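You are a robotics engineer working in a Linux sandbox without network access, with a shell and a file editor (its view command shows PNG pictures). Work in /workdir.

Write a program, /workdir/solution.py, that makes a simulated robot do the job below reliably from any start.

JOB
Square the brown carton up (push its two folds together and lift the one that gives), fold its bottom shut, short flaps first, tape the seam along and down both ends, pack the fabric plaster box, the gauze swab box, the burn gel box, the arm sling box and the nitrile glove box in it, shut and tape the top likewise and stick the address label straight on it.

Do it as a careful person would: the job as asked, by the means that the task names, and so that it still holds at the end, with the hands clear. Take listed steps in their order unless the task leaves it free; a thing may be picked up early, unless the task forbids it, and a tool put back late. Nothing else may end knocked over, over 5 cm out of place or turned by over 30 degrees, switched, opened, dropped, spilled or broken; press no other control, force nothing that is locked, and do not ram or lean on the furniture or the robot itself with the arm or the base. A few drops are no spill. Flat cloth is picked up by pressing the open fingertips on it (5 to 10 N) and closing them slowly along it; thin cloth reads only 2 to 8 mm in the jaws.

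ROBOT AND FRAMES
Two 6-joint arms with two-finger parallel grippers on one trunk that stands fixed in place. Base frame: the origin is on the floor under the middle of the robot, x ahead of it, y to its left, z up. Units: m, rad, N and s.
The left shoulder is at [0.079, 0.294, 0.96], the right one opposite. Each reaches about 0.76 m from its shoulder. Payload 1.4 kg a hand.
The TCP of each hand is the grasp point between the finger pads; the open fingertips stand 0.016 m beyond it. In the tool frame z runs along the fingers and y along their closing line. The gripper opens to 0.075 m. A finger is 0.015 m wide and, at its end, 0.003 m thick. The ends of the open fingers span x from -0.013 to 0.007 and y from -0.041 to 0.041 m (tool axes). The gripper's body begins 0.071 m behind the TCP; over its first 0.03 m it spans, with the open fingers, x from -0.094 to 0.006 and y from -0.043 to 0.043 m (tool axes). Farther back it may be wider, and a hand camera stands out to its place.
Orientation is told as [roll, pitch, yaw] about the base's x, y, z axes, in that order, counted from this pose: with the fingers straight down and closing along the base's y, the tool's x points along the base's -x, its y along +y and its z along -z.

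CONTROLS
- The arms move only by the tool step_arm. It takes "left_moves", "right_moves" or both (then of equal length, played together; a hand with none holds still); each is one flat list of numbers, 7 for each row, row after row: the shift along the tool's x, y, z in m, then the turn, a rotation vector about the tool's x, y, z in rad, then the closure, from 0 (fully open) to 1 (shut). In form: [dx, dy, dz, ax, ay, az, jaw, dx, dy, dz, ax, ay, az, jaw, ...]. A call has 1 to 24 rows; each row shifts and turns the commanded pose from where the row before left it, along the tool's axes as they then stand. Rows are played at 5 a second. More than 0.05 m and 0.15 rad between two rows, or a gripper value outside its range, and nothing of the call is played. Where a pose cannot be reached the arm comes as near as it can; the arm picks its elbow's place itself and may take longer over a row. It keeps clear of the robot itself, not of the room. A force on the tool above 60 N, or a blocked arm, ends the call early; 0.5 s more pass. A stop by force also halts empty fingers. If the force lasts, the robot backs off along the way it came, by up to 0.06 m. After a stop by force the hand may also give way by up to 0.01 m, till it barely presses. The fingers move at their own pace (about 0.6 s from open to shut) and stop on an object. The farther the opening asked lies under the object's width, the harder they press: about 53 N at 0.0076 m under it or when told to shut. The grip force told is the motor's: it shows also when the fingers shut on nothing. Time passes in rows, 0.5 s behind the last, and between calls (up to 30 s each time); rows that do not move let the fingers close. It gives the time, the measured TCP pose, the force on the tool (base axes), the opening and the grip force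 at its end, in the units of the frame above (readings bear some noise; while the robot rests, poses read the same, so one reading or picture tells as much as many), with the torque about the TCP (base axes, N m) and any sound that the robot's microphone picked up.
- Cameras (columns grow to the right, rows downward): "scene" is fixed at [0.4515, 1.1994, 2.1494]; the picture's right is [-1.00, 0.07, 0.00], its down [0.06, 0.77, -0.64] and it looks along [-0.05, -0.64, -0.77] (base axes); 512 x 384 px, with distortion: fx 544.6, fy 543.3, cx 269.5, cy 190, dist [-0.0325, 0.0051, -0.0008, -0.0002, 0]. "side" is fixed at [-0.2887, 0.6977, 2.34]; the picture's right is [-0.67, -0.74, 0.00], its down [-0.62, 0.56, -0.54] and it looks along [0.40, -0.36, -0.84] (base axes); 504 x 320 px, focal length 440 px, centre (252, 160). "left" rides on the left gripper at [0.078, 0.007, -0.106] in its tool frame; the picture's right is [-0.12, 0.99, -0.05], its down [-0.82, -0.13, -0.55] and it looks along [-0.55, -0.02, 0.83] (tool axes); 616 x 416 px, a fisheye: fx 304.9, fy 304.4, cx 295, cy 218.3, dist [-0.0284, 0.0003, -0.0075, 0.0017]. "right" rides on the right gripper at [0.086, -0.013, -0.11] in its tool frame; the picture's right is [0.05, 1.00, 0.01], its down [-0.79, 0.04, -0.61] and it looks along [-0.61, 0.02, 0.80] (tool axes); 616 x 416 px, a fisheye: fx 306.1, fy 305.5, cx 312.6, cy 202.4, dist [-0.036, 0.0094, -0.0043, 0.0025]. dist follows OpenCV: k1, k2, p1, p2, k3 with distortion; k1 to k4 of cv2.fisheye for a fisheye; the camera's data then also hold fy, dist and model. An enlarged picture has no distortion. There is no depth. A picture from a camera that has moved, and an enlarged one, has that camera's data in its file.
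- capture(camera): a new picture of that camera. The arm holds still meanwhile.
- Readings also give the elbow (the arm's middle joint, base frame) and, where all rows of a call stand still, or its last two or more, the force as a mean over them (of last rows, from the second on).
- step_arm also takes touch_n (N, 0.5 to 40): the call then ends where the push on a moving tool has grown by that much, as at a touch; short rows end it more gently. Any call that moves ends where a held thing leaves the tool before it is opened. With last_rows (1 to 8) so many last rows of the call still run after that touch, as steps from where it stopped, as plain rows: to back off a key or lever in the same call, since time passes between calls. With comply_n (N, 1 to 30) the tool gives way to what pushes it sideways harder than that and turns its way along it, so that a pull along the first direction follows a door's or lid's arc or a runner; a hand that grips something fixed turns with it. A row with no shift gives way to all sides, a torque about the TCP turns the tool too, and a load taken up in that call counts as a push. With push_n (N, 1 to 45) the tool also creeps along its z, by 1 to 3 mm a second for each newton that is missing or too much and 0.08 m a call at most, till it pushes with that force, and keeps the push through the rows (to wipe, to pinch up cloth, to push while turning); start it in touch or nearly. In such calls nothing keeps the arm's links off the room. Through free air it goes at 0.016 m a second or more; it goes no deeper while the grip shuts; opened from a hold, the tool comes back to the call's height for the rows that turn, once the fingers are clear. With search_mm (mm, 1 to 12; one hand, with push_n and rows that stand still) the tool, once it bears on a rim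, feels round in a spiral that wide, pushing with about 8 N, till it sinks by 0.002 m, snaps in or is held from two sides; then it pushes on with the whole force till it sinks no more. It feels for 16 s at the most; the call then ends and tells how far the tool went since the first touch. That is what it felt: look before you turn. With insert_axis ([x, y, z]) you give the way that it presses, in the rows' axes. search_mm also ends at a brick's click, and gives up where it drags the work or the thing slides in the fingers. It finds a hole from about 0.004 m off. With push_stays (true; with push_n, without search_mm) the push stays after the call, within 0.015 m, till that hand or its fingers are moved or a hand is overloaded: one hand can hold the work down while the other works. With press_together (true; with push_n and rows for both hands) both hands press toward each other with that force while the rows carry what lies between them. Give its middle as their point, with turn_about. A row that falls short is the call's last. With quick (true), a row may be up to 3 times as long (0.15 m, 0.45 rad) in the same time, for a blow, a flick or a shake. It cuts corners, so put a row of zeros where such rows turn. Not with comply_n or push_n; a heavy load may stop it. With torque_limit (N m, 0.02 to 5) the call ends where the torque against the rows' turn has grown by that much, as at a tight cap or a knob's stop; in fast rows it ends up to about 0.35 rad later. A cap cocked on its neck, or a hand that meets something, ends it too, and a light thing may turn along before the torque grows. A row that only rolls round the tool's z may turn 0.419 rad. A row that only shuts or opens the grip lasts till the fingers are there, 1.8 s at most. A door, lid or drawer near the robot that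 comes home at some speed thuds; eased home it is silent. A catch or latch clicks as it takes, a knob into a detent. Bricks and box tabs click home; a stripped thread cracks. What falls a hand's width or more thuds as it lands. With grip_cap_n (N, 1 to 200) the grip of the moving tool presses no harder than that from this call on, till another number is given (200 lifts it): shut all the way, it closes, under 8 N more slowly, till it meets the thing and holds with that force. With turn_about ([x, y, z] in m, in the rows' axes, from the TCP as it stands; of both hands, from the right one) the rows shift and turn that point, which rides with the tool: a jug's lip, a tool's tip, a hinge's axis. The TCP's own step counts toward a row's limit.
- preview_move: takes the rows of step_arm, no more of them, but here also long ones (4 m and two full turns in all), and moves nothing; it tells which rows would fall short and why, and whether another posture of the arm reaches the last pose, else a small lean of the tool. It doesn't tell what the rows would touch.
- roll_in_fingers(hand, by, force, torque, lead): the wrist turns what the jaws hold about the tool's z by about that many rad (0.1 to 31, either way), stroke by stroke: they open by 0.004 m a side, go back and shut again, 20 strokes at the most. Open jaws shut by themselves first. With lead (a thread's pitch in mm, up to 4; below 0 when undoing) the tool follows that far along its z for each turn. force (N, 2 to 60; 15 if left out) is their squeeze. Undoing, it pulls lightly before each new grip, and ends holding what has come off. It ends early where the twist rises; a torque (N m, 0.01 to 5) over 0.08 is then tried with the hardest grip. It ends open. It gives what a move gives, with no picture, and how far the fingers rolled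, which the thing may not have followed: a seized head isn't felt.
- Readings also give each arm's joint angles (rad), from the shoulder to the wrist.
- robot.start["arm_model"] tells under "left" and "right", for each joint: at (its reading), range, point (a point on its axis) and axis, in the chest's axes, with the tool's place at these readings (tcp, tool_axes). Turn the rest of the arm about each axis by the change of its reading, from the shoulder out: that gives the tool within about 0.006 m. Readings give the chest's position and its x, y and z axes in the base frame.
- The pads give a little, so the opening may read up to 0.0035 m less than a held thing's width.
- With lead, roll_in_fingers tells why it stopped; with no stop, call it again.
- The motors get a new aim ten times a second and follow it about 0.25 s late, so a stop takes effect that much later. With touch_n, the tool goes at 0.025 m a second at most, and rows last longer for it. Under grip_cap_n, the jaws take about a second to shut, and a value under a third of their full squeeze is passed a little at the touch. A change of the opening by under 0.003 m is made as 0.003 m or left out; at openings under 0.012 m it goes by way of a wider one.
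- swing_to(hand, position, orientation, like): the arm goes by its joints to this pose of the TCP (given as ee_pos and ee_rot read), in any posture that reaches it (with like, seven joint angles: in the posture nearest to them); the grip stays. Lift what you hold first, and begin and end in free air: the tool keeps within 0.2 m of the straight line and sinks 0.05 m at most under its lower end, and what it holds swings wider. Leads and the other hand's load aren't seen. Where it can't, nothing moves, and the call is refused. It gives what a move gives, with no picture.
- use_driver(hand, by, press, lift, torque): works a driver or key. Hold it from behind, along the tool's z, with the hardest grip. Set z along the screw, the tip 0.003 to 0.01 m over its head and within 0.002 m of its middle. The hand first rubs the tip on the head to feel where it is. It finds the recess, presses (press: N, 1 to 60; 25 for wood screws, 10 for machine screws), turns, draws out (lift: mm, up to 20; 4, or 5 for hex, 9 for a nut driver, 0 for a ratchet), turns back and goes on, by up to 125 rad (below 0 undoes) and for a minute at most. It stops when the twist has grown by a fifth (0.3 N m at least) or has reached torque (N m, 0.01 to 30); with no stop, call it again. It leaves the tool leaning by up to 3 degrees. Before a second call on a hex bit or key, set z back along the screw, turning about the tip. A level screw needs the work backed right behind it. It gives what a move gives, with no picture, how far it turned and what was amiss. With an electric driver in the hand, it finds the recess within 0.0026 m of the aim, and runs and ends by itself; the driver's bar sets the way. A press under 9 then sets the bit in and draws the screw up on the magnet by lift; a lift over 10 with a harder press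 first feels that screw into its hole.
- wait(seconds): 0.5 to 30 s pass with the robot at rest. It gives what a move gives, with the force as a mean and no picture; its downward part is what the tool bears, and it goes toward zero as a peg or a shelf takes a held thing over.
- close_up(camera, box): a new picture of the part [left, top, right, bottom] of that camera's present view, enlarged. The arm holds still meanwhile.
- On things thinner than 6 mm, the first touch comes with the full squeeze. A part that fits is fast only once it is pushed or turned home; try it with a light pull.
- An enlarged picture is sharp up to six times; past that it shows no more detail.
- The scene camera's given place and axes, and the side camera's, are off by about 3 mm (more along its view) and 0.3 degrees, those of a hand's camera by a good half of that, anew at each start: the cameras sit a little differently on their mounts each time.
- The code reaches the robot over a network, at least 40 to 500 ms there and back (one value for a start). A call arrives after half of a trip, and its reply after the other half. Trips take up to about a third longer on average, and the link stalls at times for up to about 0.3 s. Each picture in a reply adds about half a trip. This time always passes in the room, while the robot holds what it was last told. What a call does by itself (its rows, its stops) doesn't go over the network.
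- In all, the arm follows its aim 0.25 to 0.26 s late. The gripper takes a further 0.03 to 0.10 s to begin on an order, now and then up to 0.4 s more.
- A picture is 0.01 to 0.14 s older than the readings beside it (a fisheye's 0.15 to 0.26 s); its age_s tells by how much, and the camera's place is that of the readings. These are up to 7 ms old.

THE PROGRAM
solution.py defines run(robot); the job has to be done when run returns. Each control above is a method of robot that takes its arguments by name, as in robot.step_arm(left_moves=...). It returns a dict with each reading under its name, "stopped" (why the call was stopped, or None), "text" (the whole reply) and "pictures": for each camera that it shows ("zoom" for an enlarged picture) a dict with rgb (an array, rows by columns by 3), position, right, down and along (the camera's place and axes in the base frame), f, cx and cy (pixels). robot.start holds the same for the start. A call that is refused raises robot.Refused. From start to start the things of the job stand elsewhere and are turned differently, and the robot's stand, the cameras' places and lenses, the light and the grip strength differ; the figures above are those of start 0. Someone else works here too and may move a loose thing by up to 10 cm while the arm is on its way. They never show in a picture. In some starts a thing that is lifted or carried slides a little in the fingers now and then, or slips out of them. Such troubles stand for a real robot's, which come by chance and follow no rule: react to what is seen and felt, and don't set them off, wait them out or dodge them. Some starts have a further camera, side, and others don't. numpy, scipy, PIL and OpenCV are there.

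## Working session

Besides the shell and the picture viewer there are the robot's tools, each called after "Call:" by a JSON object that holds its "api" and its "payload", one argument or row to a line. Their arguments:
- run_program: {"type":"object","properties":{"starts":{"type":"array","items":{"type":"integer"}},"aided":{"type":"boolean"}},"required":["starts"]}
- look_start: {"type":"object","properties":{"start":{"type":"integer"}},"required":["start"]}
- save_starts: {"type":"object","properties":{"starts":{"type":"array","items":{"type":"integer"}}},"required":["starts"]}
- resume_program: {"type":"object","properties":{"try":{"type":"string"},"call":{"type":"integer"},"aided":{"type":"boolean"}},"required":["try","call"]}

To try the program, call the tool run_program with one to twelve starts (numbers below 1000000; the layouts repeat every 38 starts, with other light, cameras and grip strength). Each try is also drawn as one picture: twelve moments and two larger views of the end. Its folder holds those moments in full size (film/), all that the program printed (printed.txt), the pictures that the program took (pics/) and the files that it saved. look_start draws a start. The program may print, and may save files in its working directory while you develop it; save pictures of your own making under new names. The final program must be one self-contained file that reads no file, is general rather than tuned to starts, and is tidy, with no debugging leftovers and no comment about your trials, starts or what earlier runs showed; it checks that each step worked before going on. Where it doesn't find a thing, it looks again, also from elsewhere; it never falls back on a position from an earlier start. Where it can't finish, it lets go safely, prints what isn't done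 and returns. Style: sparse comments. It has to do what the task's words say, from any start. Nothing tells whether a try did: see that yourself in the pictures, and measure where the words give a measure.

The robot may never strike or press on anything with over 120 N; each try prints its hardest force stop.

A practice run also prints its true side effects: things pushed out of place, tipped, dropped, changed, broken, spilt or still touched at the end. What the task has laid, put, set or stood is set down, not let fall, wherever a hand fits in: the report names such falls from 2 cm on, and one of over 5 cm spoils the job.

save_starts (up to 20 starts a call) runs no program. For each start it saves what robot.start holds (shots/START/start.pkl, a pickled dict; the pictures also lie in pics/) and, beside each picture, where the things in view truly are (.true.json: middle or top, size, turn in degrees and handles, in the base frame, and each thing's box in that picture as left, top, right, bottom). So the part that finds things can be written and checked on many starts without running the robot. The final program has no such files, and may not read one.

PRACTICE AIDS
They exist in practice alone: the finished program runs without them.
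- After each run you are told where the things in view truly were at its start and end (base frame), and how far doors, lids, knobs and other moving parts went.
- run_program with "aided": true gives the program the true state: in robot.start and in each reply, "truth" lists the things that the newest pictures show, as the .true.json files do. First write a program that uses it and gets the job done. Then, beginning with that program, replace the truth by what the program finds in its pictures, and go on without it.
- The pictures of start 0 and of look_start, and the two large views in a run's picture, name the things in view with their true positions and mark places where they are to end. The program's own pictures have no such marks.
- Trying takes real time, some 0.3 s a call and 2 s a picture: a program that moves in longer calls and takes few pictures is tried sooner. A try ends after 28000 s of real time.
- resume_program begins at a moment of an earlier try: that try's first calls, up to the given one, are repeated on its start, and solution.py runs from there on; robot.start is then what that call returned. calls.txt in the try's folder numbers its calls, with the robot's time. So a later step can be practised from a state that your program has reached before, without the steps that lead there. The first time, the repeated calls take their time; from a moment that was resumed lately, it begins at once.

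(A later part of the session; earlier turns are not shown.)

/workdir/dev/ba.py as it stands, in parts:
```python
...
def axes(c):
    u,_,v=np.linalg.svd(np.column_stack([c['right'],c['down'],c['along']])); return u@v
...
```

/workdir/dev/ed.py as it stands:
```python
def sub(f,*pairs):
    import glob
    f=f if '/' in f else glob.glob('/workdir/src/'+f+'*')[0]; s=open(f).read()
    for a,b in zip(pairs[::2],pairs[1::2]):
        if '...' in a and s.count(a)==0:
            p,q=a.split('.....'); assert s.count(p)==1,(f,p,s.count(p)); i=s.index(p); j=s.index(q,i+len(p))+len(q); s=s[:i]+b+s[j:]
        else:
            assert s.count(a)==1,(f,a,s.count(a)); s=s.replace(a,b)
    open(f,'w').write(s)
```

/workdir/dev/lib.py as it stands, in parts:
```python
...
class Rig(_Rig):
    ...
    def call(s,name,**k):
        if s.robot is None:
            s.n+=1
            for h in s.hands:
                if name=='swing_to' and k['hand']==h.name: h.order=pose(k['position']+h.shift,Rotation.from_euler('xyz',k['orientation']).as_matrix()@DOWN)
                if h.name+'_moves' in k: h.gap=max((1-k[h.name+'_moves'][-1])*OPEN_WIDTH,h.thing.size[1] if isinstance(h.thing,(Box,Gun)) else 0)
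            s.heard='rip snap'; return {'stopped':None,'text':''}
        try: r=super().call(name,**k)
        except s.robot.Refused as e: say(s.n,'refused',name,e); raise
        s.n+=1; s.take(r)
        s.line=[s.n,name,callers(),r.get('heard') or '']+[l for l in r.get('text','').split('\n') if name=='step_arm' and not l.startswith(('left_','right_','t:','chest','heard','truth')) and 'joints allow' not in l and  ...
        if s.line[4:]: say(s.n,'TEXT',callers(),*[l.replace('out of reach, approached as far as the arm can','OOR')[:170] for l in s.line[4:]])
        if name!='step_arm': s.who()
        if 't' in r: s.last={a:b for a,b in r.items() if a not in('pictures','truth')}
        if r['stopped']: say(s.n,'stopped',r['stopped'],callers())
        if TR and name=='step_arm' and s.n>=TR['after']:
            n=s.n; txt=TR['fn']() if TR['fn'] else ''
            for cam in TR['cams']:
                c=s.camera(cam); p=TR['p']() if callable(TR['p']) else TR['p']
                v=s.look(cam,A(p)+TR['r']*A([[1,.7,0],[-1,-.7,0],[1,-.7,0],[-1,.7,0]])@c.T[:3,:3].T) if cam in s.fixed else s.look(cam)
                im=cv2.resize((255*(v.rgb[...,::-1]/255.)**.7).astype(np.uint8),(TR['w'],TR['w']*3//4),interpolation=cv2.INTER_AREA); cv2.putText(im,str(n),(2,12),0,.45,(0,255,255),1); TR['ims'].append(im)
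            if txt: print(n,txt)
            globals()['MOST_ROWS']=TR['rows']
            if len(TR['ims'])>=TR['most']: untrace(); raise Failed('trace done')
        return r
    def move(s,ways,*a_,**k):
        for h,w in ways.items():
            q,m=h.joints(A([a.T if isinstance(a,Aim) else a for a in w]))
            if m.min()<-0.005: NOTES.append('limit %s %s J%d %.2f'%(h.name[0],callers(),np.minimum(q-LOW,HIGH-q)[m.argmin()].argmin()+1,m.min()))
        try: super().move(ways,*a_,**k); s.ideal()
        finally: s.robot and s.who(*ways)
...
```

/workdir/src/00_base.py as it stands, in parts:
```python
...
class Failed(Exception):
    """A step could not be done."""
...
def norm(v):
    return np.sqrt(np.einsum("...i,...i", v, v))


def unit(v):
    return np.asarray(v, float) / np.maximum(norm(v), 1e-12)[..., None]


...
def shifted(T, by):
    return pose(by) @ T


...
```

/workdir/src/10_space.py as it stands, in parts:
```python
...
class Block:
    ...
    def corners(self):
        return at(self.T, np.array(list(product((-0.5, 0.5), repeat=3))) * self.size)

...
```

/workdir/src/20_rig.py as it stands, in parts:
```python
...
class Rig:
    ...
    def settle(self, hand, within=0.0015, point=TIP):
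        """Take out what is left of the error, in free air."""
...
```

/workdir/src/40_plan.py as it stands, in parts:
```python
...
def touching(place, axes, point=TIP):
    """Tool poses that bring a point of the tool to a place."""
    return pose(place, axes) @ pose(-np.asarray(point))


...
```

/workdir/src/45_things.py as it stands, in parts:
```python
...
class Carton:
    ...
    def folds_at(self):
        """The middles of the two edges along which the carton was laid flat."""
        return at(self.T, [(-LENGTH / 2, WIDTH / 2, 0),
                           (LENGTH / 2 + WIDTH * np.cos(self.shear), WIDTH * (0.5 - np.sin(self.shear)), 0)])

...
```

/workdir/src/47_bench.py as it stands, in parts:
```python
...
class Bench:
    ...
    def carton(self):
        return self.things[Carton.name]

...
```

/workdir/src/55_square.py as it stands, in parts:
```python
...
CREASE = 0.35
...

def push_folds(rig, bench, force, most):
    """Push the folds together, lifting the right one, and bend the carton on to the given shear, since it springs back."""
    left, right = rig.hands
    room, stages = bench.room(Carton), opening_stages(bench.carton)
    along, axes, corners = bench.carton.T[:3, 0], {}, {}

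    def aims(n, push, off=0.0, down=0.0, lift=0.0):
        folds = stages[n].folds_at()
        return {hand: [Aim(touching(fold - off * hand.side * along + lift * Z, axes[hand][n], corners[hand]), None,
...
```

```bash
cd /workdir && for r in 098_start49 098_start47 098_start56 098_start73 098_start42 098_start44; do echo == $r; grep -h "push_folds:6[4-9]\|push_folds:7[0-9]" runs/$r/who.txt | grep -v "close_up\|capture\|settle" | sed 's/step_arm //;s/<[^ ]*//;s/\[ */[/g;s/  */ /g;s/push_folds//' | cut -c1-170 | head -12; done
```

```text
== 098_start49
170 :64 l[447 22 767] g0.0 F[-0.1 0.8 0.7] e[-2 1 1]
171 :64 l[444 23 766] g0.0 F[-0.1 0.8 1. ] e[1 0 3]
172 :64 l[444 23 767] g0.0 F[0. 0.4 0.5] e[2 0 2]
173 :64 r[342 -380 768] g17.0 F[1.1 0.9 -2.1] e[0 0 1]
174 :65 l[438 28 755] g0.0 F[0.1 0.3 2.2] e[7 -6 6] r[339 -380 762] g16.6 F[-1.3 0.1 4.4] e[2 0 -1]
175 :66 l[437 26 755] g0.0 F[-2.4 9.5 10.3] e[2 -25 6] r[340 -379 761] g16.8 F[-1.9 -1.6 4.7] e[2 -1 -1]
176 :73 l[426 9 761] g0.0 F[-0.3 2.3 1.1] e[18 7 -1] r[340 -379 762] g17.0 F[-7. -7.5 12.7] e[4 7 -1]
177 :73 l[417 -15 774] g0.0 F[-0.3 2.5 2. ] e[28 31 -15] r[340 -380 761] g17.4 F[-6.1 -10.8 7.1] e[4 8 -1]
204 :65 l[435 23 755] g0.0 F[-0.7 0.9 3.9] e[7 -5 6] r[335 -386 763] g20.6 F[-1. 0. 3.5] e[9 -2 2]
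205 :66 l[434 20 755] g0.0 F[-2.8 9.4 10.6] e[3 -25 6] r[336 -385 762] g20.8 F[-1.4 -1.6 3.2] e[8 -3 2]
206 :73 l[428 7 759] g0.0 F[-0.2 3.1 2. ] e[13 3 1] r[337 -385 763] g21.1 F[-3.9 -6.1 6. ] e[9 5 3]
207 :73 l[431 6 761] g0.0 F[1.1 7.4 1.3] e[10 4 -1] r[338 -381 762] g20.3 F[-1.7 -8. -1.4] e[8 2 3]
== 098_start47
118 :64 l[335 160 774] g0.0 F[-0.5 0.8 1. ] e[-1 0 0]
119 :64 r[366 -253 777] g15.7 F[0.9 1.1 -1.5] e[2 -2 2]
120 :64 r[367 -255 777] g15.7 F[-0.1 -0. -0. ] e[1 0 1]
121 :65 l[334 163 764] g0.0 F[-0.4 0.9 3.6] e[0 -4 1] r[363 -258 768] g15.7 F[-1.1 -1.2 3.4] e[5 4 2]
122 :66 l[333 161 764] g0.0 F[-6.7 19.8 25.8] e[3 -24 2] r[363 -258 768] g15.7 F[-0.6 -2.5 2.1] e[5 3 2]
123 :73 l[332 151 771] g0.0 F[-1.9 5.7 5.5] e[3 1 -5] r[363 -257 769] g16.2 F[-2.5 -8.7 7. ] e[4 11 2]
124 :73 l[332 134 783] g0.0 F[-1.2 4.2 3.5] e[3 20 -19] r[349 -218 774] g15.7 F[3.1 2.7 -5.8] e[20 -30 -6]
171 :64 l[336 197 772] g0.0 F[-0. -0.4 -0.3] e[3 1 1]
172 :64 l[337 197 773] g0.0 F[-0. -0.5 -0.4] e[1 0 0]
173 :65 l[334 201 764] g0.0 F[-1. 1.3 4.4] e[4 -4 1] r[353 -221 769] g18.5 F[0.1 1. 1.5] e[6 2 2]
174 :66 l[334 200 764] g0.0 F[-7.5 19.5 26.1] e[6 -25 2] r[352 -221 769] g18.8 F[0.3 -0.4 -0.1] e[6 2 2]
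175 :73 l[334 189 767] g0.0 F[-1.4 4.8 4.5] e[5 0 -2] r[352 -221 769] g19.0 F[-3.1 -8.9 8.4] e[5 9 3]
== 098_start56
148 :65 l[340 345 758] g0.0 F[-0.9 0.4 3.8] e[4 -1 3] r[473 -54 763] g18.8 F[-1. -1.4 3.8] e[4 3 1]
149 :66 l[340 344 758] g0.0 F[-9.2 10.7 16.4] e[11 -21 4] r[472 -54 763] g18.8 F[-0.7 -2.8 2.4] e[5 2 2]
150 :73 l[341 327 759] g0.0 F[-0.6 1. 0.9] e[6 11 1] r[473 -53 764] g19.0 F[-2.8 -10.4 8.8] e[2 9 1]
151 :73 l[346 324 765] g0.0 F[-2.6 5.1 2.3] e[1 14 -6] r[462 -39 764] g19.3 F[0.9 -8.3 2. ] e[13 -5 0]
152 :73 l[347 327 764] g0.0 F[-4.6 11.2 0. ] e[-1 11 -5] r[465 -38 764] g19.9 F[5.1 -11. -2.7] e[9 -6 1]
153 :73 l[364 324 775] g0.0 F[-3. 12.4 -0.6] e[-15 3 -12] r[455 -34 830] g19.9 F[3. -13.6 1.3] e[16 1 11]
154 :73 l[362 300 768] g0.0 F[-1. 3.3 -0.3] e[-4 2 -5] r[459 -10 884] g19.0 F[0.3 -4.6 1.7] e[3 2 7]
155 :73 l[373 273 767] g0.0 F[-0.8 2.7 -0.8] e[-5 0 -4] r[456 22 914] g18.8 F[0.9 -3. 1.5] e[-5 -1 -3]
156 :73 l[375 269 761] g0.0 F[-0.4 1.5 -1.6] e[-4 0 -1] r[437 80 914] g18.8 F[0.1 -2. 3.2] e[-3 -10 -11]
== 098_start73
149 :64 l[470 289 769] g0.0 F[0.2 -0.1 -0.5] e[1 0 1]
150 :64 r[575 -112 775] g14.9 F[1.5 0.7 -1.9] e[-3 -1 -1]
151 :64 r[572 -111 773] g14.9 F[0.8 0.8 -0.9] e[1 -2 1]
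152 :64 r[572 -114 772] g14.9 F[1.1 0.9 -1.1] e[1 0 2]
153 :65 l[467 289 761] g0.0 F[-0.9 0.4 4.2] e[4 0 2] r[569 -116 763] g14.6 F[0.7 0.4 2.5] e[4 3 3]
154 :66 l[470 283 760] g0.0 F[-5.1 6.9 10.6] e[6 -15 2] r[568 -114 763] g14.6 F[1.3 -0.6 0.5] e[5 1 4]
155 :73 l[464 274 762] g0.0 F[-1.2 2.5 2. ] e[9 8 0] r[567 -108 763] g14.6 F[-0. -4.5 4.6] e[4 2 3]
156 :73 l[464 275 761] g0.0 F[-2.4 6.7 -0.1] e[10 7 1] r[567 -108 763] g14.2 F[2.1 -8. 2.2] e[3 2 3]
157 :73 l[463 276 759] g0.0 F[-3.5 12. -3.5] e[10 5 3] r[569 -109 763] g13.7 F[4.8 -12.9 -1.2] e[2 3 3]
158 :73 l[474 267 768] g0.0 F[-2.7 12.5 -3.7] e[2 4 -3] r[570 -81 860] g14.2 F[4.8 -10.5 2.5] e[-2 -14 -18]
159 :73 l[488 240 773] g0.0 F[-1. 3. -0.1] e[-5 5 -8] r[560 -64 894] g14.6 F[1.2 -2.1 1.2] e[1 -6 -1]
160 :73 l[489 220 761] g0.0 F[-1.1 3.3 -1.6] e[2 -2 1] r[550 -38 909] g14.6 F[0.9 -1.6 0.6] e[2 -1 4]
== 098_start42
167 :64 l[397 199 769] g0.0 F[0.2 -0.3 -0.4] e[-2 0 1]
168 :64 l[396 199 769] g0.0 F[0.4 -0.3 -0.1] e[-1 0 1]
169 :64 r[388 -219 777] g20.9 F[0.6 0.5 -1.5] e[-3 0 -1]
170 :64 r[385 -218 776] g20.9 F[0.1 0.4 -0.8] e[-1 -1 0]
171 :65 l[393 202 759] g0.0 F[-0.4 0.4 2.9] e[3 -3 3] r[376 -220 765] g20.6 F[-0.5 0.1 2.5] e[9 1 3]
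172 :66 l[391 199 759] g0.0 F[-4. 11.4 11.5] e[4 -23 3] r[376 -220 765] g20.9 F[-0.6 -1.5 1.6] e[9 1 3]
173 :73 l[384 184 760] g0.0 F[-0.7 1.8 1.5] e[12 7 1] r[376 -220 765] g21.2 F[-1.8 -6.9 6. ] e[9 10 4]
174 :73 l[383 179 763] g0.0 F[-0.9 5.7 1. ] e[13 12 -2] r[376 -220 764] g20.6 F[-1.9 -11.1 3.8] e[9 10 4]
175 :73 l[385 184 762] g0.0 F[-1.3 13.8 -0.2] e[11 7 -1] r[385 -218 764] g19.7 F[0.9 -14.2 -3.8] e[0 7 4]
176 :73 l[393 173 769] g0.0 F[1.2 11.2 -4.8] e[2 7 -4] r[401 -194 857] g20.0 F[2.1 -11.9 -0.3] e[-17 -6 -13]
177 :73 l[391 147 769] g0.0 F[-0.2 1.9 -1.9] e[4 6 -5] r[384 -167 895] g20.6 F[0.4 -1.6 -0.7] e[1 -7 -1]
178 :73 l[390 122 761] g0.0 F[-0. 0.7 -3.1] e[4 2 0] r[384 -141 912] g20.6 F[0.2 -1.7 0.4] e[2 -2 2]
== 098_start44
112 :64 l[417 173 768] g0.0 F[-0.4 0.2 0.2] e[1 0 1]
113 :64 r[441 -244 774] g15.8 F[-0.8 -1.1 2.4] e[0 1 2]
114 :64 r[442 -242 775] g15.8 F[-0.4 -0.3 0.5] e[0 -1 1]
115 :65 l[413 174 759] g0.0 F[-1. 0.7 4.1] e[5 -1 2] r[437 -245 764] g15.6 F[-1.1 -1.2 4.8] e[5 3 4]
116 :66 l[416 167 759] g0.0 F[-3.9 10. 12.1] e[3 -17 2] r[437 -245 763] g15.8 F[-0.3 -2.3 2.6] e[5 2 4]
117 :73 l[411 161 761] g0.0 F[-1.1 3. 1.7] e[8 3 0] r[435 -233 764] g15.6 F[0.3 -4. 2.8] e[7 -2 3]
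118 :73 l[410 163 760] g0.0 F[-1.2 7.2 -0.4] e[8 2 1] r[435 -234 764] g15.2 F[0.8 -8.2 1. ] e[6 -1 4]
119 :73 l[413 164 760] g0.0 F[-0.5 12.4 -3.7] e[5 1 1] r[435 -235 763] g14.8 F[2.1 -13.4 -2.4] e[6 1 5]
120 :73 l[422 150 769] g0.0 F[-0.1 12.2 -4.5] e[-3 4 -5] r[443 -216 853] g15.2 F[1.2 -12.8 4.2] e[-3 -8 -10]
121 :73 l[424 124 769] g0.0 F[0.1 2.9 -1.2] e[-3 4 -5] r[435 -194 892] g15.6 F[-0.4 -3.5 3. ] e[4 -4 2]
122 :73 l[423 97 763] g0.0 F[-0.4 2.2 -2. ] e[0 1 -2] r[431 -166 910] g15.6 F[-0.9 -3.1 3.1] e[6 -1 3]
123 :73 l[422 91 763] g0.0 F[-0.3 1.7 -1.4] e[1 2 -2] r[428 -109 903] g15.6 F[0.5 -0.6 0.3] e[6 -5 3]
```

```bash
cd /workdir && cat > dev/t1.py <<'EOF'
from ed import sub
sub('55','''    along, axes, corners = bench.carton.T[:3, 0], {}, {}.....    for hand in rig.hands:
        way, gap, cost''','''    along, axes, corners = bench.carton.T[:3, 0], {}, {}
    beside = {hand: -0.008 * hand.side * along for hand in rig.hands}

    def aims(n, push, down=0.0, lift=0.0):
        folds = stages[n].folds_at()
        return {hand: [Aim(touching(fold + beside[hand] + lift * Z, axes[hand][n], corners[hand]), None,
                           push * hand.side * unit(folds[1] - folds[0]) - down * (fold[2] < bench.table + 0.025) * Z, corners[hand])]
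                for hand, fold in zip(rig.hands, folds) if hand in axes}

    for hand in rig.hands:
        way, gap, cost''',
'''aims(0, 0, 0.008, lift=0.03)''','''aims(0, 0, lift=0.03)''',
'''    rig.move(aims(0, 0, 0.008, lift=0.008), speed=0.05).....    for n, stage in enumerate(stages):''','''    rig.move(aims(0, 0, lift=0.008), speed=0.05)
    for hand in rig.hands:
        rig.settle(hand, 0.002)
    rig.move(aims(0, 1, 4), speed=0.03)
    for hand in rig.hands:
        beside[hand] -= hand.miss
    for push in np.arange(3, 6.1, 0.6):
        beside[right] -= 0.005 * along
        rig.move({left: aims(0, 2.5, 6)[left], right: aims(0, push, 3)[right]}, speed=0.02)
        beside[right] -= right.miss @ along * along
    for n, stage in enumerate(stages):''',
'''        for share, down in ((0.3, 3.5), (0.6, 2), (1, 0))[2 * (n > 0):]:.....                raise Failed("a finger slipped off a fold")''','''        rig.move(aims(n, push, 2 * (n == 0), 0.003 * (n > 0)), speed=0.06)
        if (right.miss - left.miss) @ along > (0.07 if n else 0.02):
            raise Failed("a finger slipped off a fold")''',
'''    last = stages[-1]
''','''    last = replace(stages[-1], T=shifted(stages[-1].T, beside[left] @ along * along))
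''')
EOF
dev/py t1.py; grep -h "== 2" runs/098_start*/log.txt; grep -H "== 2" runs/09[67]_start*/log.txt | cut -c1-80; dev/sol 'resume=("098_start%d"%here(),2),upto=3'
```

```text
== 2 square the carton call 152 t=214 real 429 cpu 87
== 2 square the carton call 100 t=141 real 341 cpu 70
== 2 square the carton call 105 t=163 real 382 cpu 90
== 2 square the carton call 154 t=209 real 425 cpu 89
== 2 square the carton call 136 t=221 real 416 cpu 77
== 2 square the carton call 132 t=186 real 357 cpu 68
runs/096_start109/log.txt:== 2 make room call 106 t=152 real 326 cpu 59
runs/096_start45/log.txt:== 2 make room call 110 t=199 real 383 cpu 67
runs/096_start76/log.txt:== 2 make room call 135 t=182 real 343 cpu 58
runs/096_start81/log.txt:== 2 make room call 130 t=193 real 384 cpu 63
runs/096_start95/log.txt:== 2 make room call 207 t=241 real 453 cpu 79
runs/096_start98/log.txt:== 2 make room call 125 t=215 real 385 cpu 66
import ok
```

Call:
{"api": "resume_program", "payload": {
  "try": "098_start49",
  "call": 154,
  "aided": true
}}

```text
start 49: the program ran to its end; ended at 379 s after 115 calls; force stops 1, the hardest at 60 N; side effects: none; picture: runs/099_start49/film.png
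truly, at the start (base frame, m): brown carton middle [0.425, -0.102, 0.746], turned -105.0 degrees; fabric plaster box middle [0.604, 0.221, 0.756], turned -32.0 degrees; brown carton inside top [0.382, -0.091, 0.822], turned -105.0 degrees; gauze swab box middle [0.414, 0.193, 0.762], turned -168.0 degrees; burn gel box middle [0.218, -0.567, 0.758], turned -18.0 degrees; arm sling box middle [0.435, 0.068, 0.758], turned 143.0 degrees; nitrile glove box middle [0.405, -0.646, 0.759], turned -57.0 degrees; address label middle [0.609, 0.102, 0.819], turned -105.0 degrees; red tape gun middle [0.369, -0.446, 0.773], turned -5.0 degrees; brown carton right wall middle [0.377, -0.281, 0.748], turned to 2.0 degrees (shut 90.0, open 0.0); brown carton right bottom flap middle [0.295, -0.259, 0.748], turned to -0.0 degrees (shut 90.0, open 0.0); brown carton back wall middle [0.386, -0.247, 0.755], turned to 178.0 degrees (shut 90.0, open 0.0); brown carton back bottom flap middle [0.3, -0.224, 0.755], turned to 0.0 degrees (shut 90.0, open 0.0); brown carton back top flap middle [0.472, -0.27, 0.755], turned to 0.0 degrees (shut 90.0, open 0.0)
truly, at the end (base frame, m): brown carton middle [0.391, -0.144, 0.746], turned -93.0 degrees; fabric plaster box middle [0.604, 0.221, 0.756], turned -32.0 degrees; brown carton inside top [0.347, -0.142, 0.822], turned -93.0 degrees; gauze swab box middle [0.414, 0.193, 0.762], turned -168.0 degrees; burn gel box middle [0.227, -0.522, 0.758], turned -1.0 degrees; arm sling box middle [0.505, 0.197, 0.758], turned -105.0 degrees; nitrile glove box middle [0.479, -0.624, 0.759], turned -1.0 degrees; address label middle [0.609, 0.102, 0.819], turned -105.0 degrees; red tape gun middle [0.352, -0.549, 0.773], turned 46.0 degrees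; brown carton right bottom flap middle [0.297, -0.32, 0.771], turned to -0.2 degrees (shut 90.0, open 0.0); brown carton back bottom flap middle [0.295, -0.28, 0.801], turned to 0.0 degrees (shut 90.0, open 0.0); brown carton right wall middle [0.382, -0.325, 0.772], turned to 20.1 degrees (shut 90.0, open 0.0); brown carton back wall middle [0.384, -0.285, 0.801], turned to 159.9 degrees (shut 90.0, open 0.0); brown carton right top flap middle [0.466, -0.33, 0.772], turned to -0.1 degrees (shut 90.0, open 0.0); brown carton back top flap middle [0.472, -0.29, 0.801], turned to 0.0 degrees (shut 90.0, open 0.0)
truly, parts that move: brown carton right wall turns from 90 (shut) to 0 (open) degrees: 2 at the start, 2 to 56.8 on the way, 20.1 at the end; brown carton right bottom flap turns from 90 (shut) to 0 (open) degrees: -0 at the start, -0.2 to -0 on the way, -0.2 at the end; brown carton back wall turns from 90 (shut) to 0 (open) degrees: 178 at the start, 123.2 to 178 on the way, 159.9 at the end; brown carton back bottom flap turns from 90 (shut) to 0 (open) degrees: 0 at the start, 0 to 0 on the way, 0 at the end; brown carton back top flap turns from 90 (shut) to 0 (open) degrees: 0 at the start, 0 to 0 on the way, 0 at the end; brown carton front bottom flap turns from 90 (shut) to 0 (open) degrees: 0 at the start, 0 to 1 on the way, 0.9 at the end; brown carton left bottom flap turns from 90 (shut) to 0 (open) degrees: 0 at the start, 0 to 0.1 on the way, 0.1 at the end; brown carton left wall turns from 90 (shut) to 0 (open) degrees: 2 at the start, 2 to 56.8 on the way, 20.1 at the end
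trouble: a move was stopped: stopped in row 5 (left hand): the force on the tool passed its limit at 60 N (the readings are from after the stop); the commanded pose is now the measured one
  183 play:214<push_folds:76<square:114<square_up:116<persist:28
trouble: a finger slipped off a fold
  224 push_folds:78<square:114<square_up:116<persist:28
trouble: a finger slipped off a fold
  262 push_folds:78<square:114<square_up:116<persist:28
FAILED square the carton 269 a finger slipped off a fold push_folds:78<square:114<square_up:116<persist:28
```

Call:
{"api": "resume_program", "payload": {
  "try": "098_start47",
  "call": 105,
  "aided": true
}}

```text
start 47: the program ran to its end; ended at 296 s after 79 calls; force stops 1, the hardest at 76 N; side effects: none; picture: runs/100_start47/film.png
truly, at the start (base frame, m): brown carton middle [0.347, 0.031, 0.752], turned -85.0 degrees; fabric plaster box middle [0.479, 0.33, 0.762], turned 124.0 degrees; brown carton inside top [0.303, 0.027, 0.828], turned -85.0 degrees; gauze swab box middle [0.313, 0.26, 0.768], turned 78.0 degrees; burn gel box middle [0.404, -0.518, 0.764], turned 91.0 degrees; arm sling box middle [0.313, 0.385, 0.764], turned 152.0 degrees; nitrile glove box middle [0.246, -0.513, 0.765], turned 6.0 degrees; address label middle [0.593, 0.217, 0.824], turned -95.0 degrees; brown carton left wall middle [0.344, 0.066, 0.758], turned to 2.0 degrees (shut 90.0, open 0.0); brown carton left bottom flap middle [0.259, 0.058, 0.758], turned to 0.0 degrees (shut 90.0, open 0.0); brown carton front bottom flap middle [0.259, 0.023, 0.752], turned to 0.0 degrees (shut 90.0, open 0.0); brown carton left top flap middle [0.428, 0.074, 0.758], turned to 0.0 degrees (shut 90.0, open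 0.0); red tape gun middle [0.384, -0.306, 0.778], turned -31.0 degrees; brown carton front top flap middle [0.435, 0.039, 0.752], turned to 0.0 degrees (shut 90.0, open 0.0); brown carton back wall middle [0.361, -0.118, 0.76], turned to 178.0 degrees (shut 90.0, open 0.0); brown carton back bottom flap middle [0.273, -0.126, 0.76], turned to 0.1 degrees (shut 90.0, open 0.0)
truly, at the end (base frame, m): brown carton middle [0.379, -0.038, 0.751], turned -82.0 degrees; fabric plaster box middle [0.479, 0.33, 0.762], turned 124.0 degrees; brown carton inside top [0.335, -0.044, 0.828], turned -82.0 degrees; gauze swab box middle [0.313, 0.27, 0.768], turned 77.0 degrees; burn gel box middle [0.354, -0.483, 0.764], turned 135.0 degrees; arm sling box middle [0.313, 0.385, 0.764], turned 152.0 degrees; nitrile glove box middle [0.246, -0.513, 0.765], turned 6.0 degrees; address label middle [0.593, 0.217, 0.824], turned -95.0 degrees; red tape gun middle [0.501, -0.473, 0.778], turned 60.0 degrees; brown carton right bottom flap middle [0.31, -0.163, 0.828], turned to -0.1 degrees (shut 90.0, open 0.0); brown carton right wall middle [0.394, -0.152, 0.828], turned to 87.7 degrees (shut 90.0, open 0.0)
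truly, parts that move: brown carton left wall turns from 90 (shut) to 0 (open) degrees: 2 at the start, 2 to 135 on the way, 87.7 at the end; brown carton left bottom flap turns from 90 (shut) to 0 (open) degrees: 0 at the start, 0 to 0.2 on the way, 0.2 at the end; brown carton front bottom flap turns from 90 (shut) to 0 (open) degrees: 0 at the start, -0.2 to 0.1 on the way, 0.1 at the end; brown carton left top flap turns from 90 (shut) to 0 (open) degrees: 0 at the start, 0 to 0.2 on the way, 0.2 at the end; brown carton front top flap turns from 90 (shut) to 0 (open) degrees: 0 at the start, -0.2 to 0.2 on the way, 0.2 at the end; brown carton back wall turns from 90 (shut) to 0 (open) degrees: 178 at the start, 45 to 178 on the way, 92.3 at the end; brown carton back bottom flap turns from 90 (shut) to 0 (open) degrees: 0.1 at the start, 0.1 to 0.5 on the way, 0.5 at the end; brown carton right wall turns from 90 (shut) to 0 (open) degrees: 2 at the start, 2 to 87.7 on the way, 87.7 at the end
trouble: a move was stopped: stopped in row 4 (left hand): the force on the tool passed its limit at 76 N (the readings are from after the stop); the commanded pose is now the measured one
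  133 play:214<push_folds:76<square:114<square_up:116<persist:28
DONE 184 calls 107 s 149 MB
```

```bash
cd /workdir && for r in 099_start49 100_start47; do echo == $r; grep -h "push_folds:6[6-9]\|push_folds:7[0-9]" runs/$r/who.txt | grep -v "close_up\|capture\|settle" | sed 's/step_arm //;s/<[^ ]*//;s/\[ */[/g;s/  */ /g;s/push_folds//' | cut -c1-150 | head -28; done
```

```text
== 099_start49
172 :66 l[438 23 755] g0.0 F[-0.5 0.9 3.5] e[8 -1 5] r[340 -377 762] g16.6 F[-0.8 -0.5 2.9] e[3 -3 -2]
173 :71 l[438 23 756] g0.0 F[0. 3. 6.7] e[-1 1 -1] r[340 -377 762] g17.1 F[-1.1 -3.9 2.4] e[0 5 0]
174 :71 l[438 23 756] g0.0 F[0. 3. 6.7] e[-1 1 -1] r[340 -377 762] g17.3 F[-0.5 -4.3 1.3] e[0 5 0]
175 :71 l[438 23 756] g0.0 F[0. 3. 6.7] e[-1 1 -1] r[340 -377 762] g17.3 F[-0.2 -4.7 0.4] e[0 6 0]
176 :71 l[438 23 756] g0.0 F[0. 3. 6.7] e[-1 1 -1] r[340 -377 762] g17.3 F[-0.2 -5.3 0.1] e[0 5 0]
177 :71 l[438 23 756] g0.0 F[0.1 3. 6.7] e[-1 1 -1] r[336 -360 763] g16.6 F[1.5 -2.1 -1.6] e[5 -13 -2]
178 :71 l[438 23 755] g0.0 F[0. 3.1 6.8] e[-1 1 -1] r[337 -358 761] g16.3 F[-5.4 -8.5 8.4] e[8 2 0]
179 :76 l[441 26 754] g0.0 F[5. 12.2 -1.3] e[-4 -3 1] r[338 -359 761] g15.8 F[-4.3 -14.3 1.4] e[6 0 1]
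180 :76 l[444 24 756] g0.0 F[4.2 15.6 -2.8] e[-10 -11 2] r[348 -354 843] g15.7 F[-3. -14.3 2.4] e[-1 5 0]
181 :76 l[445 22 752] g0.0 F[1.4 12.2 0.6] e[-15 -35 6] r[355 -337 894] g16.3 F[-1.7 -6.5 2.6] e[-3 14 0]
182 :76 l[444 23 749] g0.0 F[-3. 27.3 8.5] e[-22 -64 6] r[374 -326 922] g16.2 F[-1.6 -9.1 3.9] e[-15 35 -8]
183 :76 stopped in row 5 (left hand): the force on the tool passed its limit at 60 N (the readings are from after the stop); the commanded pose is now
217 :66 l[435 44 756] g0.0 F[-0.4 1.2 3.2] e[6 -2 5] r[348 -338 820] g0.0 F[0.3 -0.6 -1.5] e[0 -2 0]
218 :71 l[435 43 755] g0.0 F[0. 3.1 6.6] e[0 1 0] r[349 -321 819] g0.0 F[0.9 -0.3 -3.7] e[1 -13 1]
219 :71 l[435 43 755] g0.0 F[0. 3.1 6.6] e[0 1 0] r[356 -299 821] g0.0 F[0.8 0.3 -2.6] e[-3 -18 -2]
220 :71 l[435 43 755] g0.0 F[-0. 3.1 6.7] e[0 1 0] r[364 -274 825] g0.0 F[-0. -0.1 -0.5] e[-5 -21 -6]
221 :71 l[435 43 755] g0.0 F[-0. 3.1 6.7] e[0 1 0] r[372 -245 827] g0.0 F[-0.6 -0.2 0.3] e[-6 -25 -8]
222 :71 l[435 43 755] g0.0 F[-0. 3.1 6.7] e[0 1 0] r[380 -211 828] g0.0 F[0.2 0.1 -2. ] e[-8 -29 -9]
223 :71 l[435 43 755] g0.0 F[0.1 3. 6.5] e[0 1 0] r[395 -172 833] g0.0 F[-0.4 -0.4 0.3] e[-14 -34 -14]
224 :76 l[397 -12 780] g0.0 F[0.2 0.7 -0.3] e[41 58 -28] r[418 -92 856] g0.0 F[-0.7 -1.1 0.2] e[-29 -82 -39]
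255 :66 l[419 30 756] g0.0 F[-0.4 0.7 2.5] e[9 -3 5] r[343 -354 820] g0.0 F[-0.8 -0.3 1. ] e[2 -4 1]
256 :71 l[418 28 757] g0.0 F[0.4 1.8 4.8] e[0 1 -1] r[344 -338 822] g0.0 F[-0.8 -0.8 1. ] e[0 -12 -2]
257 :71 l[419 28 757] g0.0 F[0.5 1.7 4.7] e[0 1 -1] r[346 -317 822] g0.0 F[-1.3 -0.5 1.7] e[2 -17 -2]
258 :71 l[419 28 757] g0.0 F[0.5 1.7 4.7] e[0 1 -1] r[352 -294 824] g0.0 F[-0.3 -0.3 0.6] e[-1 -20 -4]
259 :71 l[419 28 757] g0.0 F[0.5 1.7 4.7] e[0 1 -1] r[361 -267 825] g0.0 F[-0.3 -0.2 0.3] e[-4 -23 -6]
260 :71 l[419 28 757] g0.0 F[0.5 1.7 4.7] e[0 1 -1] r[366 -236 827] g0.0 F[-0.7 -0.4 0.9] e[-4 -27 -8]
261 :71 l[419 28 757] g0.0 F[0.5 1.7 4.7] e[0 1 -1] r[375 -200 830] g0.0 F[-0.9 -0.4 0.8] e[-7 -32 -11]
262 :76 l[387 -25 788] g0.0 F[0.5 0.4 -0.5] e[33 56 -35] r[388 -126 852] g0.0 F[1.2 0.3 -2.9] e[-14 -76 -34]
== 100_start47
123 :66 l[329 162 764] g0.0 F[-0.8 1.2 3.1] e[4 -2 1] r[363 -256 769] g15.7 F[-0.2 -0.3 1.9] e[5 1 2]
124 :71 l[330 162 764] g0.0 F[-0.6 2.8 6.5] e[-1 -1 0] r[363 -256 769] g16.0 F[0.1 -3.5 2.3] e[-1 5 0]
125 :71 l[330 162 764] g0.0 F[-0.5 2.5 6.1] e[-1 0 0] r[362 -256 769] g16.0 F[0.4 -4.2 2.4] e[-1 5 0]
126 :71 l[330 162 764] g0.0 F[-0.5 2.5 6.1] e[-1 0 0] r[362 -256 769] g16.0 F[0.9 -4.2 1. ] e[-1 5 0]
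127 :71 l[330 162 764] g0.0 F[-0.5 2.5 6.1] e[-1 0 0] r[363 -256 769] g16.2 F[1.3 -4.6 0.6] e[-1 5 0]
128 :71 l[330 162 764] g0.0 F[-0.4 2.4 6. ] e[-1 0 0] r[351 -240 770] g15.7 F[1. -0.9 -1. ] e[12 -12 -2]
129 :71 l[330 162 764] g0.0 F[-0.5 2.7 6.3] e[-1 0 0] r[347 -234 769] g15.7 F[-3.3 -8.7 6.8] e[13 0 0]
130 :76 l[330 164 763] g0.0 F[-0.4 12.9 -0.2] e[-1 -2 1] r[347 -236 768] g15.1 F[-3. -18.2 6.3] e[14 4 1]
131 :76 l[335 157 766] g0.0 F[-1.4 16.9 -0.6] e[-5 -7 2] r[364 -233 846] g14.6 F[1.3 -15.9 2.4] e[-6 13 1]
132 :76 l[334 153 763] g0.0 F[-7.1 24.1 20.6] e[-2 -29 5] r[371 -215 899] g15.1 F[1.8 -7.3 0.6] e[-16 21 -1]
133 :76 stopped in row 4 (left hand): the force on the tool passed its limit at 76 N (the readings are from after the stop); the commanded pose is now
163 :66 l[339 163 765] g0.0 F[-1.9 2.6 6.1] e[8 -2 1] r[394 -251 768] g15.7 F[-0.7 -1.5 3.9] e[7 0 3]
164 :71 l[340 163 766] g0.0 F[-0.2 2. 5.3] e[-1 0 -1] r[393 -250 769] g16.0 F[-0.2 -4.5 4. ] e[-1 4 0]
165 :71 l[340 163 766] g0.0 F[-0.1 1.9 5.2] e[-1 0 -1] r[393 -250 769] g16.0 F[-0.5 -5.5 4.5] e[-1 5 0]
166 :71 l[340 163 766] g0.0 F[-0.1 1.9 5.2] e[-1 0 -1] r[393 -250 769] g16.2 F[0.6 -5.1 2.3] e[-1 5 0]
167 :71 l[340 163 766] g0.0 F[-0.1 1.9 5.2] e[-1 0 -1] r[393 -250 768] g16.2 F[0.8 -5.6 1.9] e[-1 5 0]
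168 :71 l[340 163 766] g0.0 F[-0.1 1.9 5.2] e[-1 0 -1] r[393 -250 768] g16.2 F[1.2 -5.9 1.4] e[-1 5 0]
169 :71 l[340 163 766] g0.0 F[-0.1 1.9 5.2] e[-1 0 -1] r[385 -234 770] g15.7 F[1.9 -1.3 -2.4] e[9 -12 -2]
170 :76 l[340 168 765] g0.0 F[-0.9 14. 0. ] e[-1 -5 1] r[383 -228 769] g14.6 F[-0.6 -15.5 5.2] e[9 -5 -2]
171 :76 l[352 153 775] g0.0 F[-0.6 13.6 -3.6] e[-12 -1 -7] r[389 -220 848] g15.1 F[2.3 -12.6 0.7] e[1 -2 -4]
172 :76 l[347 124 771] g0.0 F[0.2 2.5 -2.5] e[-3 3 -3] r[388 -193 897] g15.7 F[0.7 -2.8 1.3] e[-2 -3 -2]
173 :76 l[348 99 766] g0.0 F[-0.2 2. -2.6] e[0 0 -1] r[382 -162 915] g15.7 F[0.6 -1.6 0.9] e[0 -3 -1]
174 :76 l[352 90 768] g0.0 F[-0.2 1.6 -1.4] e[-4 2 -4] r[376 -109 908] g15.7 F[0.7 -0.8 0.2] e[-1 -3 0]
```

```bash
cd /workdir && cat > dev/t1.py <<'EOF'
from ed import sub
sub('55','''    rig.move(aims(0, 1, 4), speed=0.03).....    last = replace''','''    rig.move(aims(0, 1, 4), speed=0.03)
    on_table = stages[0].folds_at()[1, 2] < bench.table + 0.025
    beside[left] -= left.miss
    beside[right] -= right.miss if on_table else 0.005 * Z
    for push in (4, 4.7, 5.4, 6.1, 6.8):
        beside[right] -= 0.005 * along
        rig.move({left: aims(0, 2.5, 6)[left], right: aims(0, push * on_table, 3)[right]}, speed=0.02)
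        beside[right] -= right.miss @ along * along
    for n, stage in enumerate(stages):
        lever = LENGTH * WIDTH * np.sin(stage.shear) / norm(np.subtract(*stage.folds_at()))
        push = force if stage.shear < rad(40) else CREASE / lever
        rig.move(aims(n, push, 2 * (n == 0), 0.003 * (n > 0)), speed=0.06)
        if (right.miss - left.miss) @ along > (0.07 if n or not on_table else 0.02):
            raise Failed("a finger slipped off a fold")
        for hand in rig.hands:
            beside[hand] = beside[hand] * (1, 1, 0) - max(left.miss @ along - 0.005, 0) * along

    last = replace''')
EOF
dev/py t1.py; sed -n 42,100p src/55_square.py
```

```text
def push_folds(rig, bench, force, most):
    """Push the folds together, lifting the right one, and bend the carton on to the given shear, since it springs back."""
    left, right = rig.hands
    room, stages = bench.room(Carton), opening_stages(bench.carton)
    along, axes, corners = bench.carton.T[:3, 0], {}, {}
    beside = {hand: -0.008 * hand.side * along for hand in rig.hands}

    def aims(n, push, down=0.0, lift=0.0):
        folds = stages[n].folds_at()
        return {hand: [Aim(touching(fold + beside[hand] + lift * Z, axes[hand][n], corners[hand]), None,
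                           push * hand.side * unit(folds[1] - folds[0]) - down * (fold[2] < bench.table + 0.025) * Z, corners[hand])]
                for hand, fold in zip(rig.hands, folds) if hand in axes}

    for hand in rig.hands:
        way, gap, cost = fold_way(hand, stages, room)
        axes[hand] = [T[:3, :3] for T in feasible(way, cost, "push the carton's folds")]
        corners[hand] = tip_corner(hand, rig.grip(hand, gap))
        reach(rig, hand, aims(0, 0, lift=0.03)[hand][0].T, bench.room(), way=Z)
    stages = opening_stages(bench.confirm(bench.carton))
    rig.move(aims(0, 0, lift=0.008), speed=0.05)
    for hand in rig.hands:
        rig.settle(hand, 0.002)
    rig.move(aims(0, 1, 4), speed=0.03)
    on_table = stages[0].folds_at()[1, 2] < bench.table + 0.025
    beside[left] -= left.miss
    beside[right] -= right.miss if on_table else 0.005 * Z
    for push in (4, 4.7, 5.4, 6.1, 6.8):
        beside[right] -= 0.005 * along
        rig.move({left: aims(0, 2.5, 6)[left], right: aims(0, push * on_table, 3)[right]}, speed=0.02)
        beside[right] -= right.miss @ along * along
    for n, stage in enumerate(stages):
        lever = LENGTH * WIDTH * np.sin(stage.shear) / norm(np.subtract(*stage.folds_at()))
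        push = force if stage.shear < rad(40) else CREASE / lever
        rig.move(aims(n, push, 2 * (n == 0), 0.003 * (n > 0)), speed=0.06)
        if (right.miss - left.miss) @ along > (0.07 if n or not on_table else 0.02):
            raise Failed("a finger slipped off a fold")
        for hand in rig.hands:
            beside[hand] = beside[hand] * (1, 1, 0) - max(left.miss @ along - 0.005, 0) * along

    last = replace(stages[-1], T=shifted(stages[-1].T, beside[left] @ along * along))
    hinge, fold = at(last.T, (LENGTH / 2, WIDTH / 2, 0)), at(right.goal.T, corners[right])

    def bent(shear, down):
        place = hinge + turn(last.T[:3, 2], last.shear - shear) @ (fold - hinge)
        return Aim(touching(place, axes[right][-1], corners[right]), None, -down * (Z + 0.2 * along), corners[right])

    bench.note(replace(last, shear=rad(88)))
    rig.go(right, bent(rad(115), 5), speed=0.04)
    rig.go(left, left.goal.T)
    withdraw(rig, left, room + replace(last, shear=rad(135)).blocks(), way=0.3 * Z - along)
    rig.go(right, bent(rad(125), 4), bent(most, 5), speed=0.04, rest=12)
    rig.go(right, bent(rad(120), 1.5), bent(rad(105), 1), bent(rad(90), 0), speed=0.04)
    withdraw(rig, right, bench.room(), way=Z + along)
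    stand_clear(rig, bench)
    bench.find(bench.carton, *stages[-3::-1], spread=doubt(0.012, 0.12))
```

Call:
{"api": "resume_program", "payload": {
  "try": "098_start49",
  "call": 154,
  "aided": true
}}

```text
start 49: the program ran to its end; ended at 271 s after 36 calls; force stops 0; side effects: none; picture: runs/101_start49/film.png
truly, at the start (base frame, m): brown carton middle [0.425, -0.102, 0.746], turned -105.0 degrees; fabric plaster box middle [0.604, 0.221, 0.756], turned -32.0 degrees; brown carton inside top [0.382, -0.091, 0.822], turned -105.0 degrees; gauze swab box middle [0.414, 0.193, 0.762], turned -168.0 degrees; burn gel box middle [0.218, -0.567, 0.758], turned -18.0 degrees; arm sling box middle [0.435, 0.068, 0.758], turned 143.0 degrees; nitrile glove box middle [0.405, -0.646, 0.759], turned -57.0 degrees; address label middle [0.609, 0.102, 0.819], turned -105.0 degrees; red tape gun middle [0.369, -0.446, 0.773], turned -5.0 degrees; brown carton right wall middle [0.377, -0.281, 0.748], turned to 2.0 degrees (shut 90.0, open 0.0); brown carton right bottom flap middle [0.295, -0.259, 0.748], turned to -0.0 degrees (shut 90.0, open 0.0); brown carton back wall middle [0.386, -0.247, 0.755], turned to 178.0 degrees (shut 90.0, open 0.0); brown carton back bottom flap middle [0.3, -0.224, 0.755], turned to 0.0 degrees (shut 90.0, open 0.0); brown carton back top flap middle [0.472, -0.27, 0.755], turned to 0.0 degrees (shut 90.0, open 0.0)
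truly, at the end (base frame, m): brown carton middle [0.403, -0.168, 0.746], turned -108.0 degrees; fabric plaster box middle [0.604, 0.221, 0.756], turned -32.0 degrees; brown carton inside top [0.361, -0.153, 0.822], turned -108.0 degrees; gauze swab box middle [0.414, 0.193, 0.762], turned -168.0 degrees; burn gel box middle [0.227, -0.522, 0.758], turned -1.0 degrees; arm sling box middle [0.505, 0.197, 0.758], turned -105.0 degrees; nitrile glove box middle [0.479, -0.624, 0.759], turned -1.0 degrees; address label middle [0.609, 0.102, 0.819], turned -105.0 degrees; red tape gun middle [0.352, -0.549, 0.773], turned 46.0 degrees; brown carton right bottom flap middle [0.286, -0.251, 0.822], turned to -0.0 degrees (shut 90.0, open 0.0); brown carton right wall middle [0.367, -0.278, 0.822], turned to 86.7 degrees (shut 90.0, open 0.0); brown carton right top flap middle [0.447, -0.304, 0.822], turned to -0.0 degrees (shut 90.0, open 0.0); brown carton back bottom flap middle [0.316, -0.147, 0.899], turned to 0.0 degrees (shut 90.0, open 0.0); brown carton back wall middle [0.401, -0.175, 0.899], turned to 93.3 degrees (shut 90.0, open 0.0); brown carton back top flap middle [0.485, -0.203, 0.899], turned to 0.0 degrees (shut 90.0, open 0.0)
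truly, parts that move: brown carton right wall turns from 90 (shut) to 0 (open) degrees: 2 at the start, 2 to 135 on the way, 86.7 at the end; brown carton right bottom flap turns from 90 (shut) to 0 (open) degrees: -0 at the start, -0 to -0 on the way, -0 at the end; brown carton back wall turns from 90 (shut) to 0 (open) degrees: 178 at the start, 45 to 178 on the way, 93.3 at the end; brown carton back bottom flap turns from 90 (shut) to 0 (open) degrees: 0 at the start, 0 to 0 on the way, 0 at the end; brown carton back top flap turns from 90 (shut) to 0 (open) degrees: 0 at the start, 0 to 0 on the way, 0 at the end; brown carton left wall turns from 90 (shut) to 0 (open) degrees: 2 at the start, 2 to 135 on the way, 86.7 at the end; brown carton left bottom flap turns from 90 (shut) to 0 (open) degrees: 0 at the start, 0 to 0 on the way, 0 at the end; brown carton left top flap turns from 90 (shut) to 0 (open) degrees: 0 at the start, 0 to 0 on the way, 0 at the end
DONE 190 calls 55 s 154 MB
```

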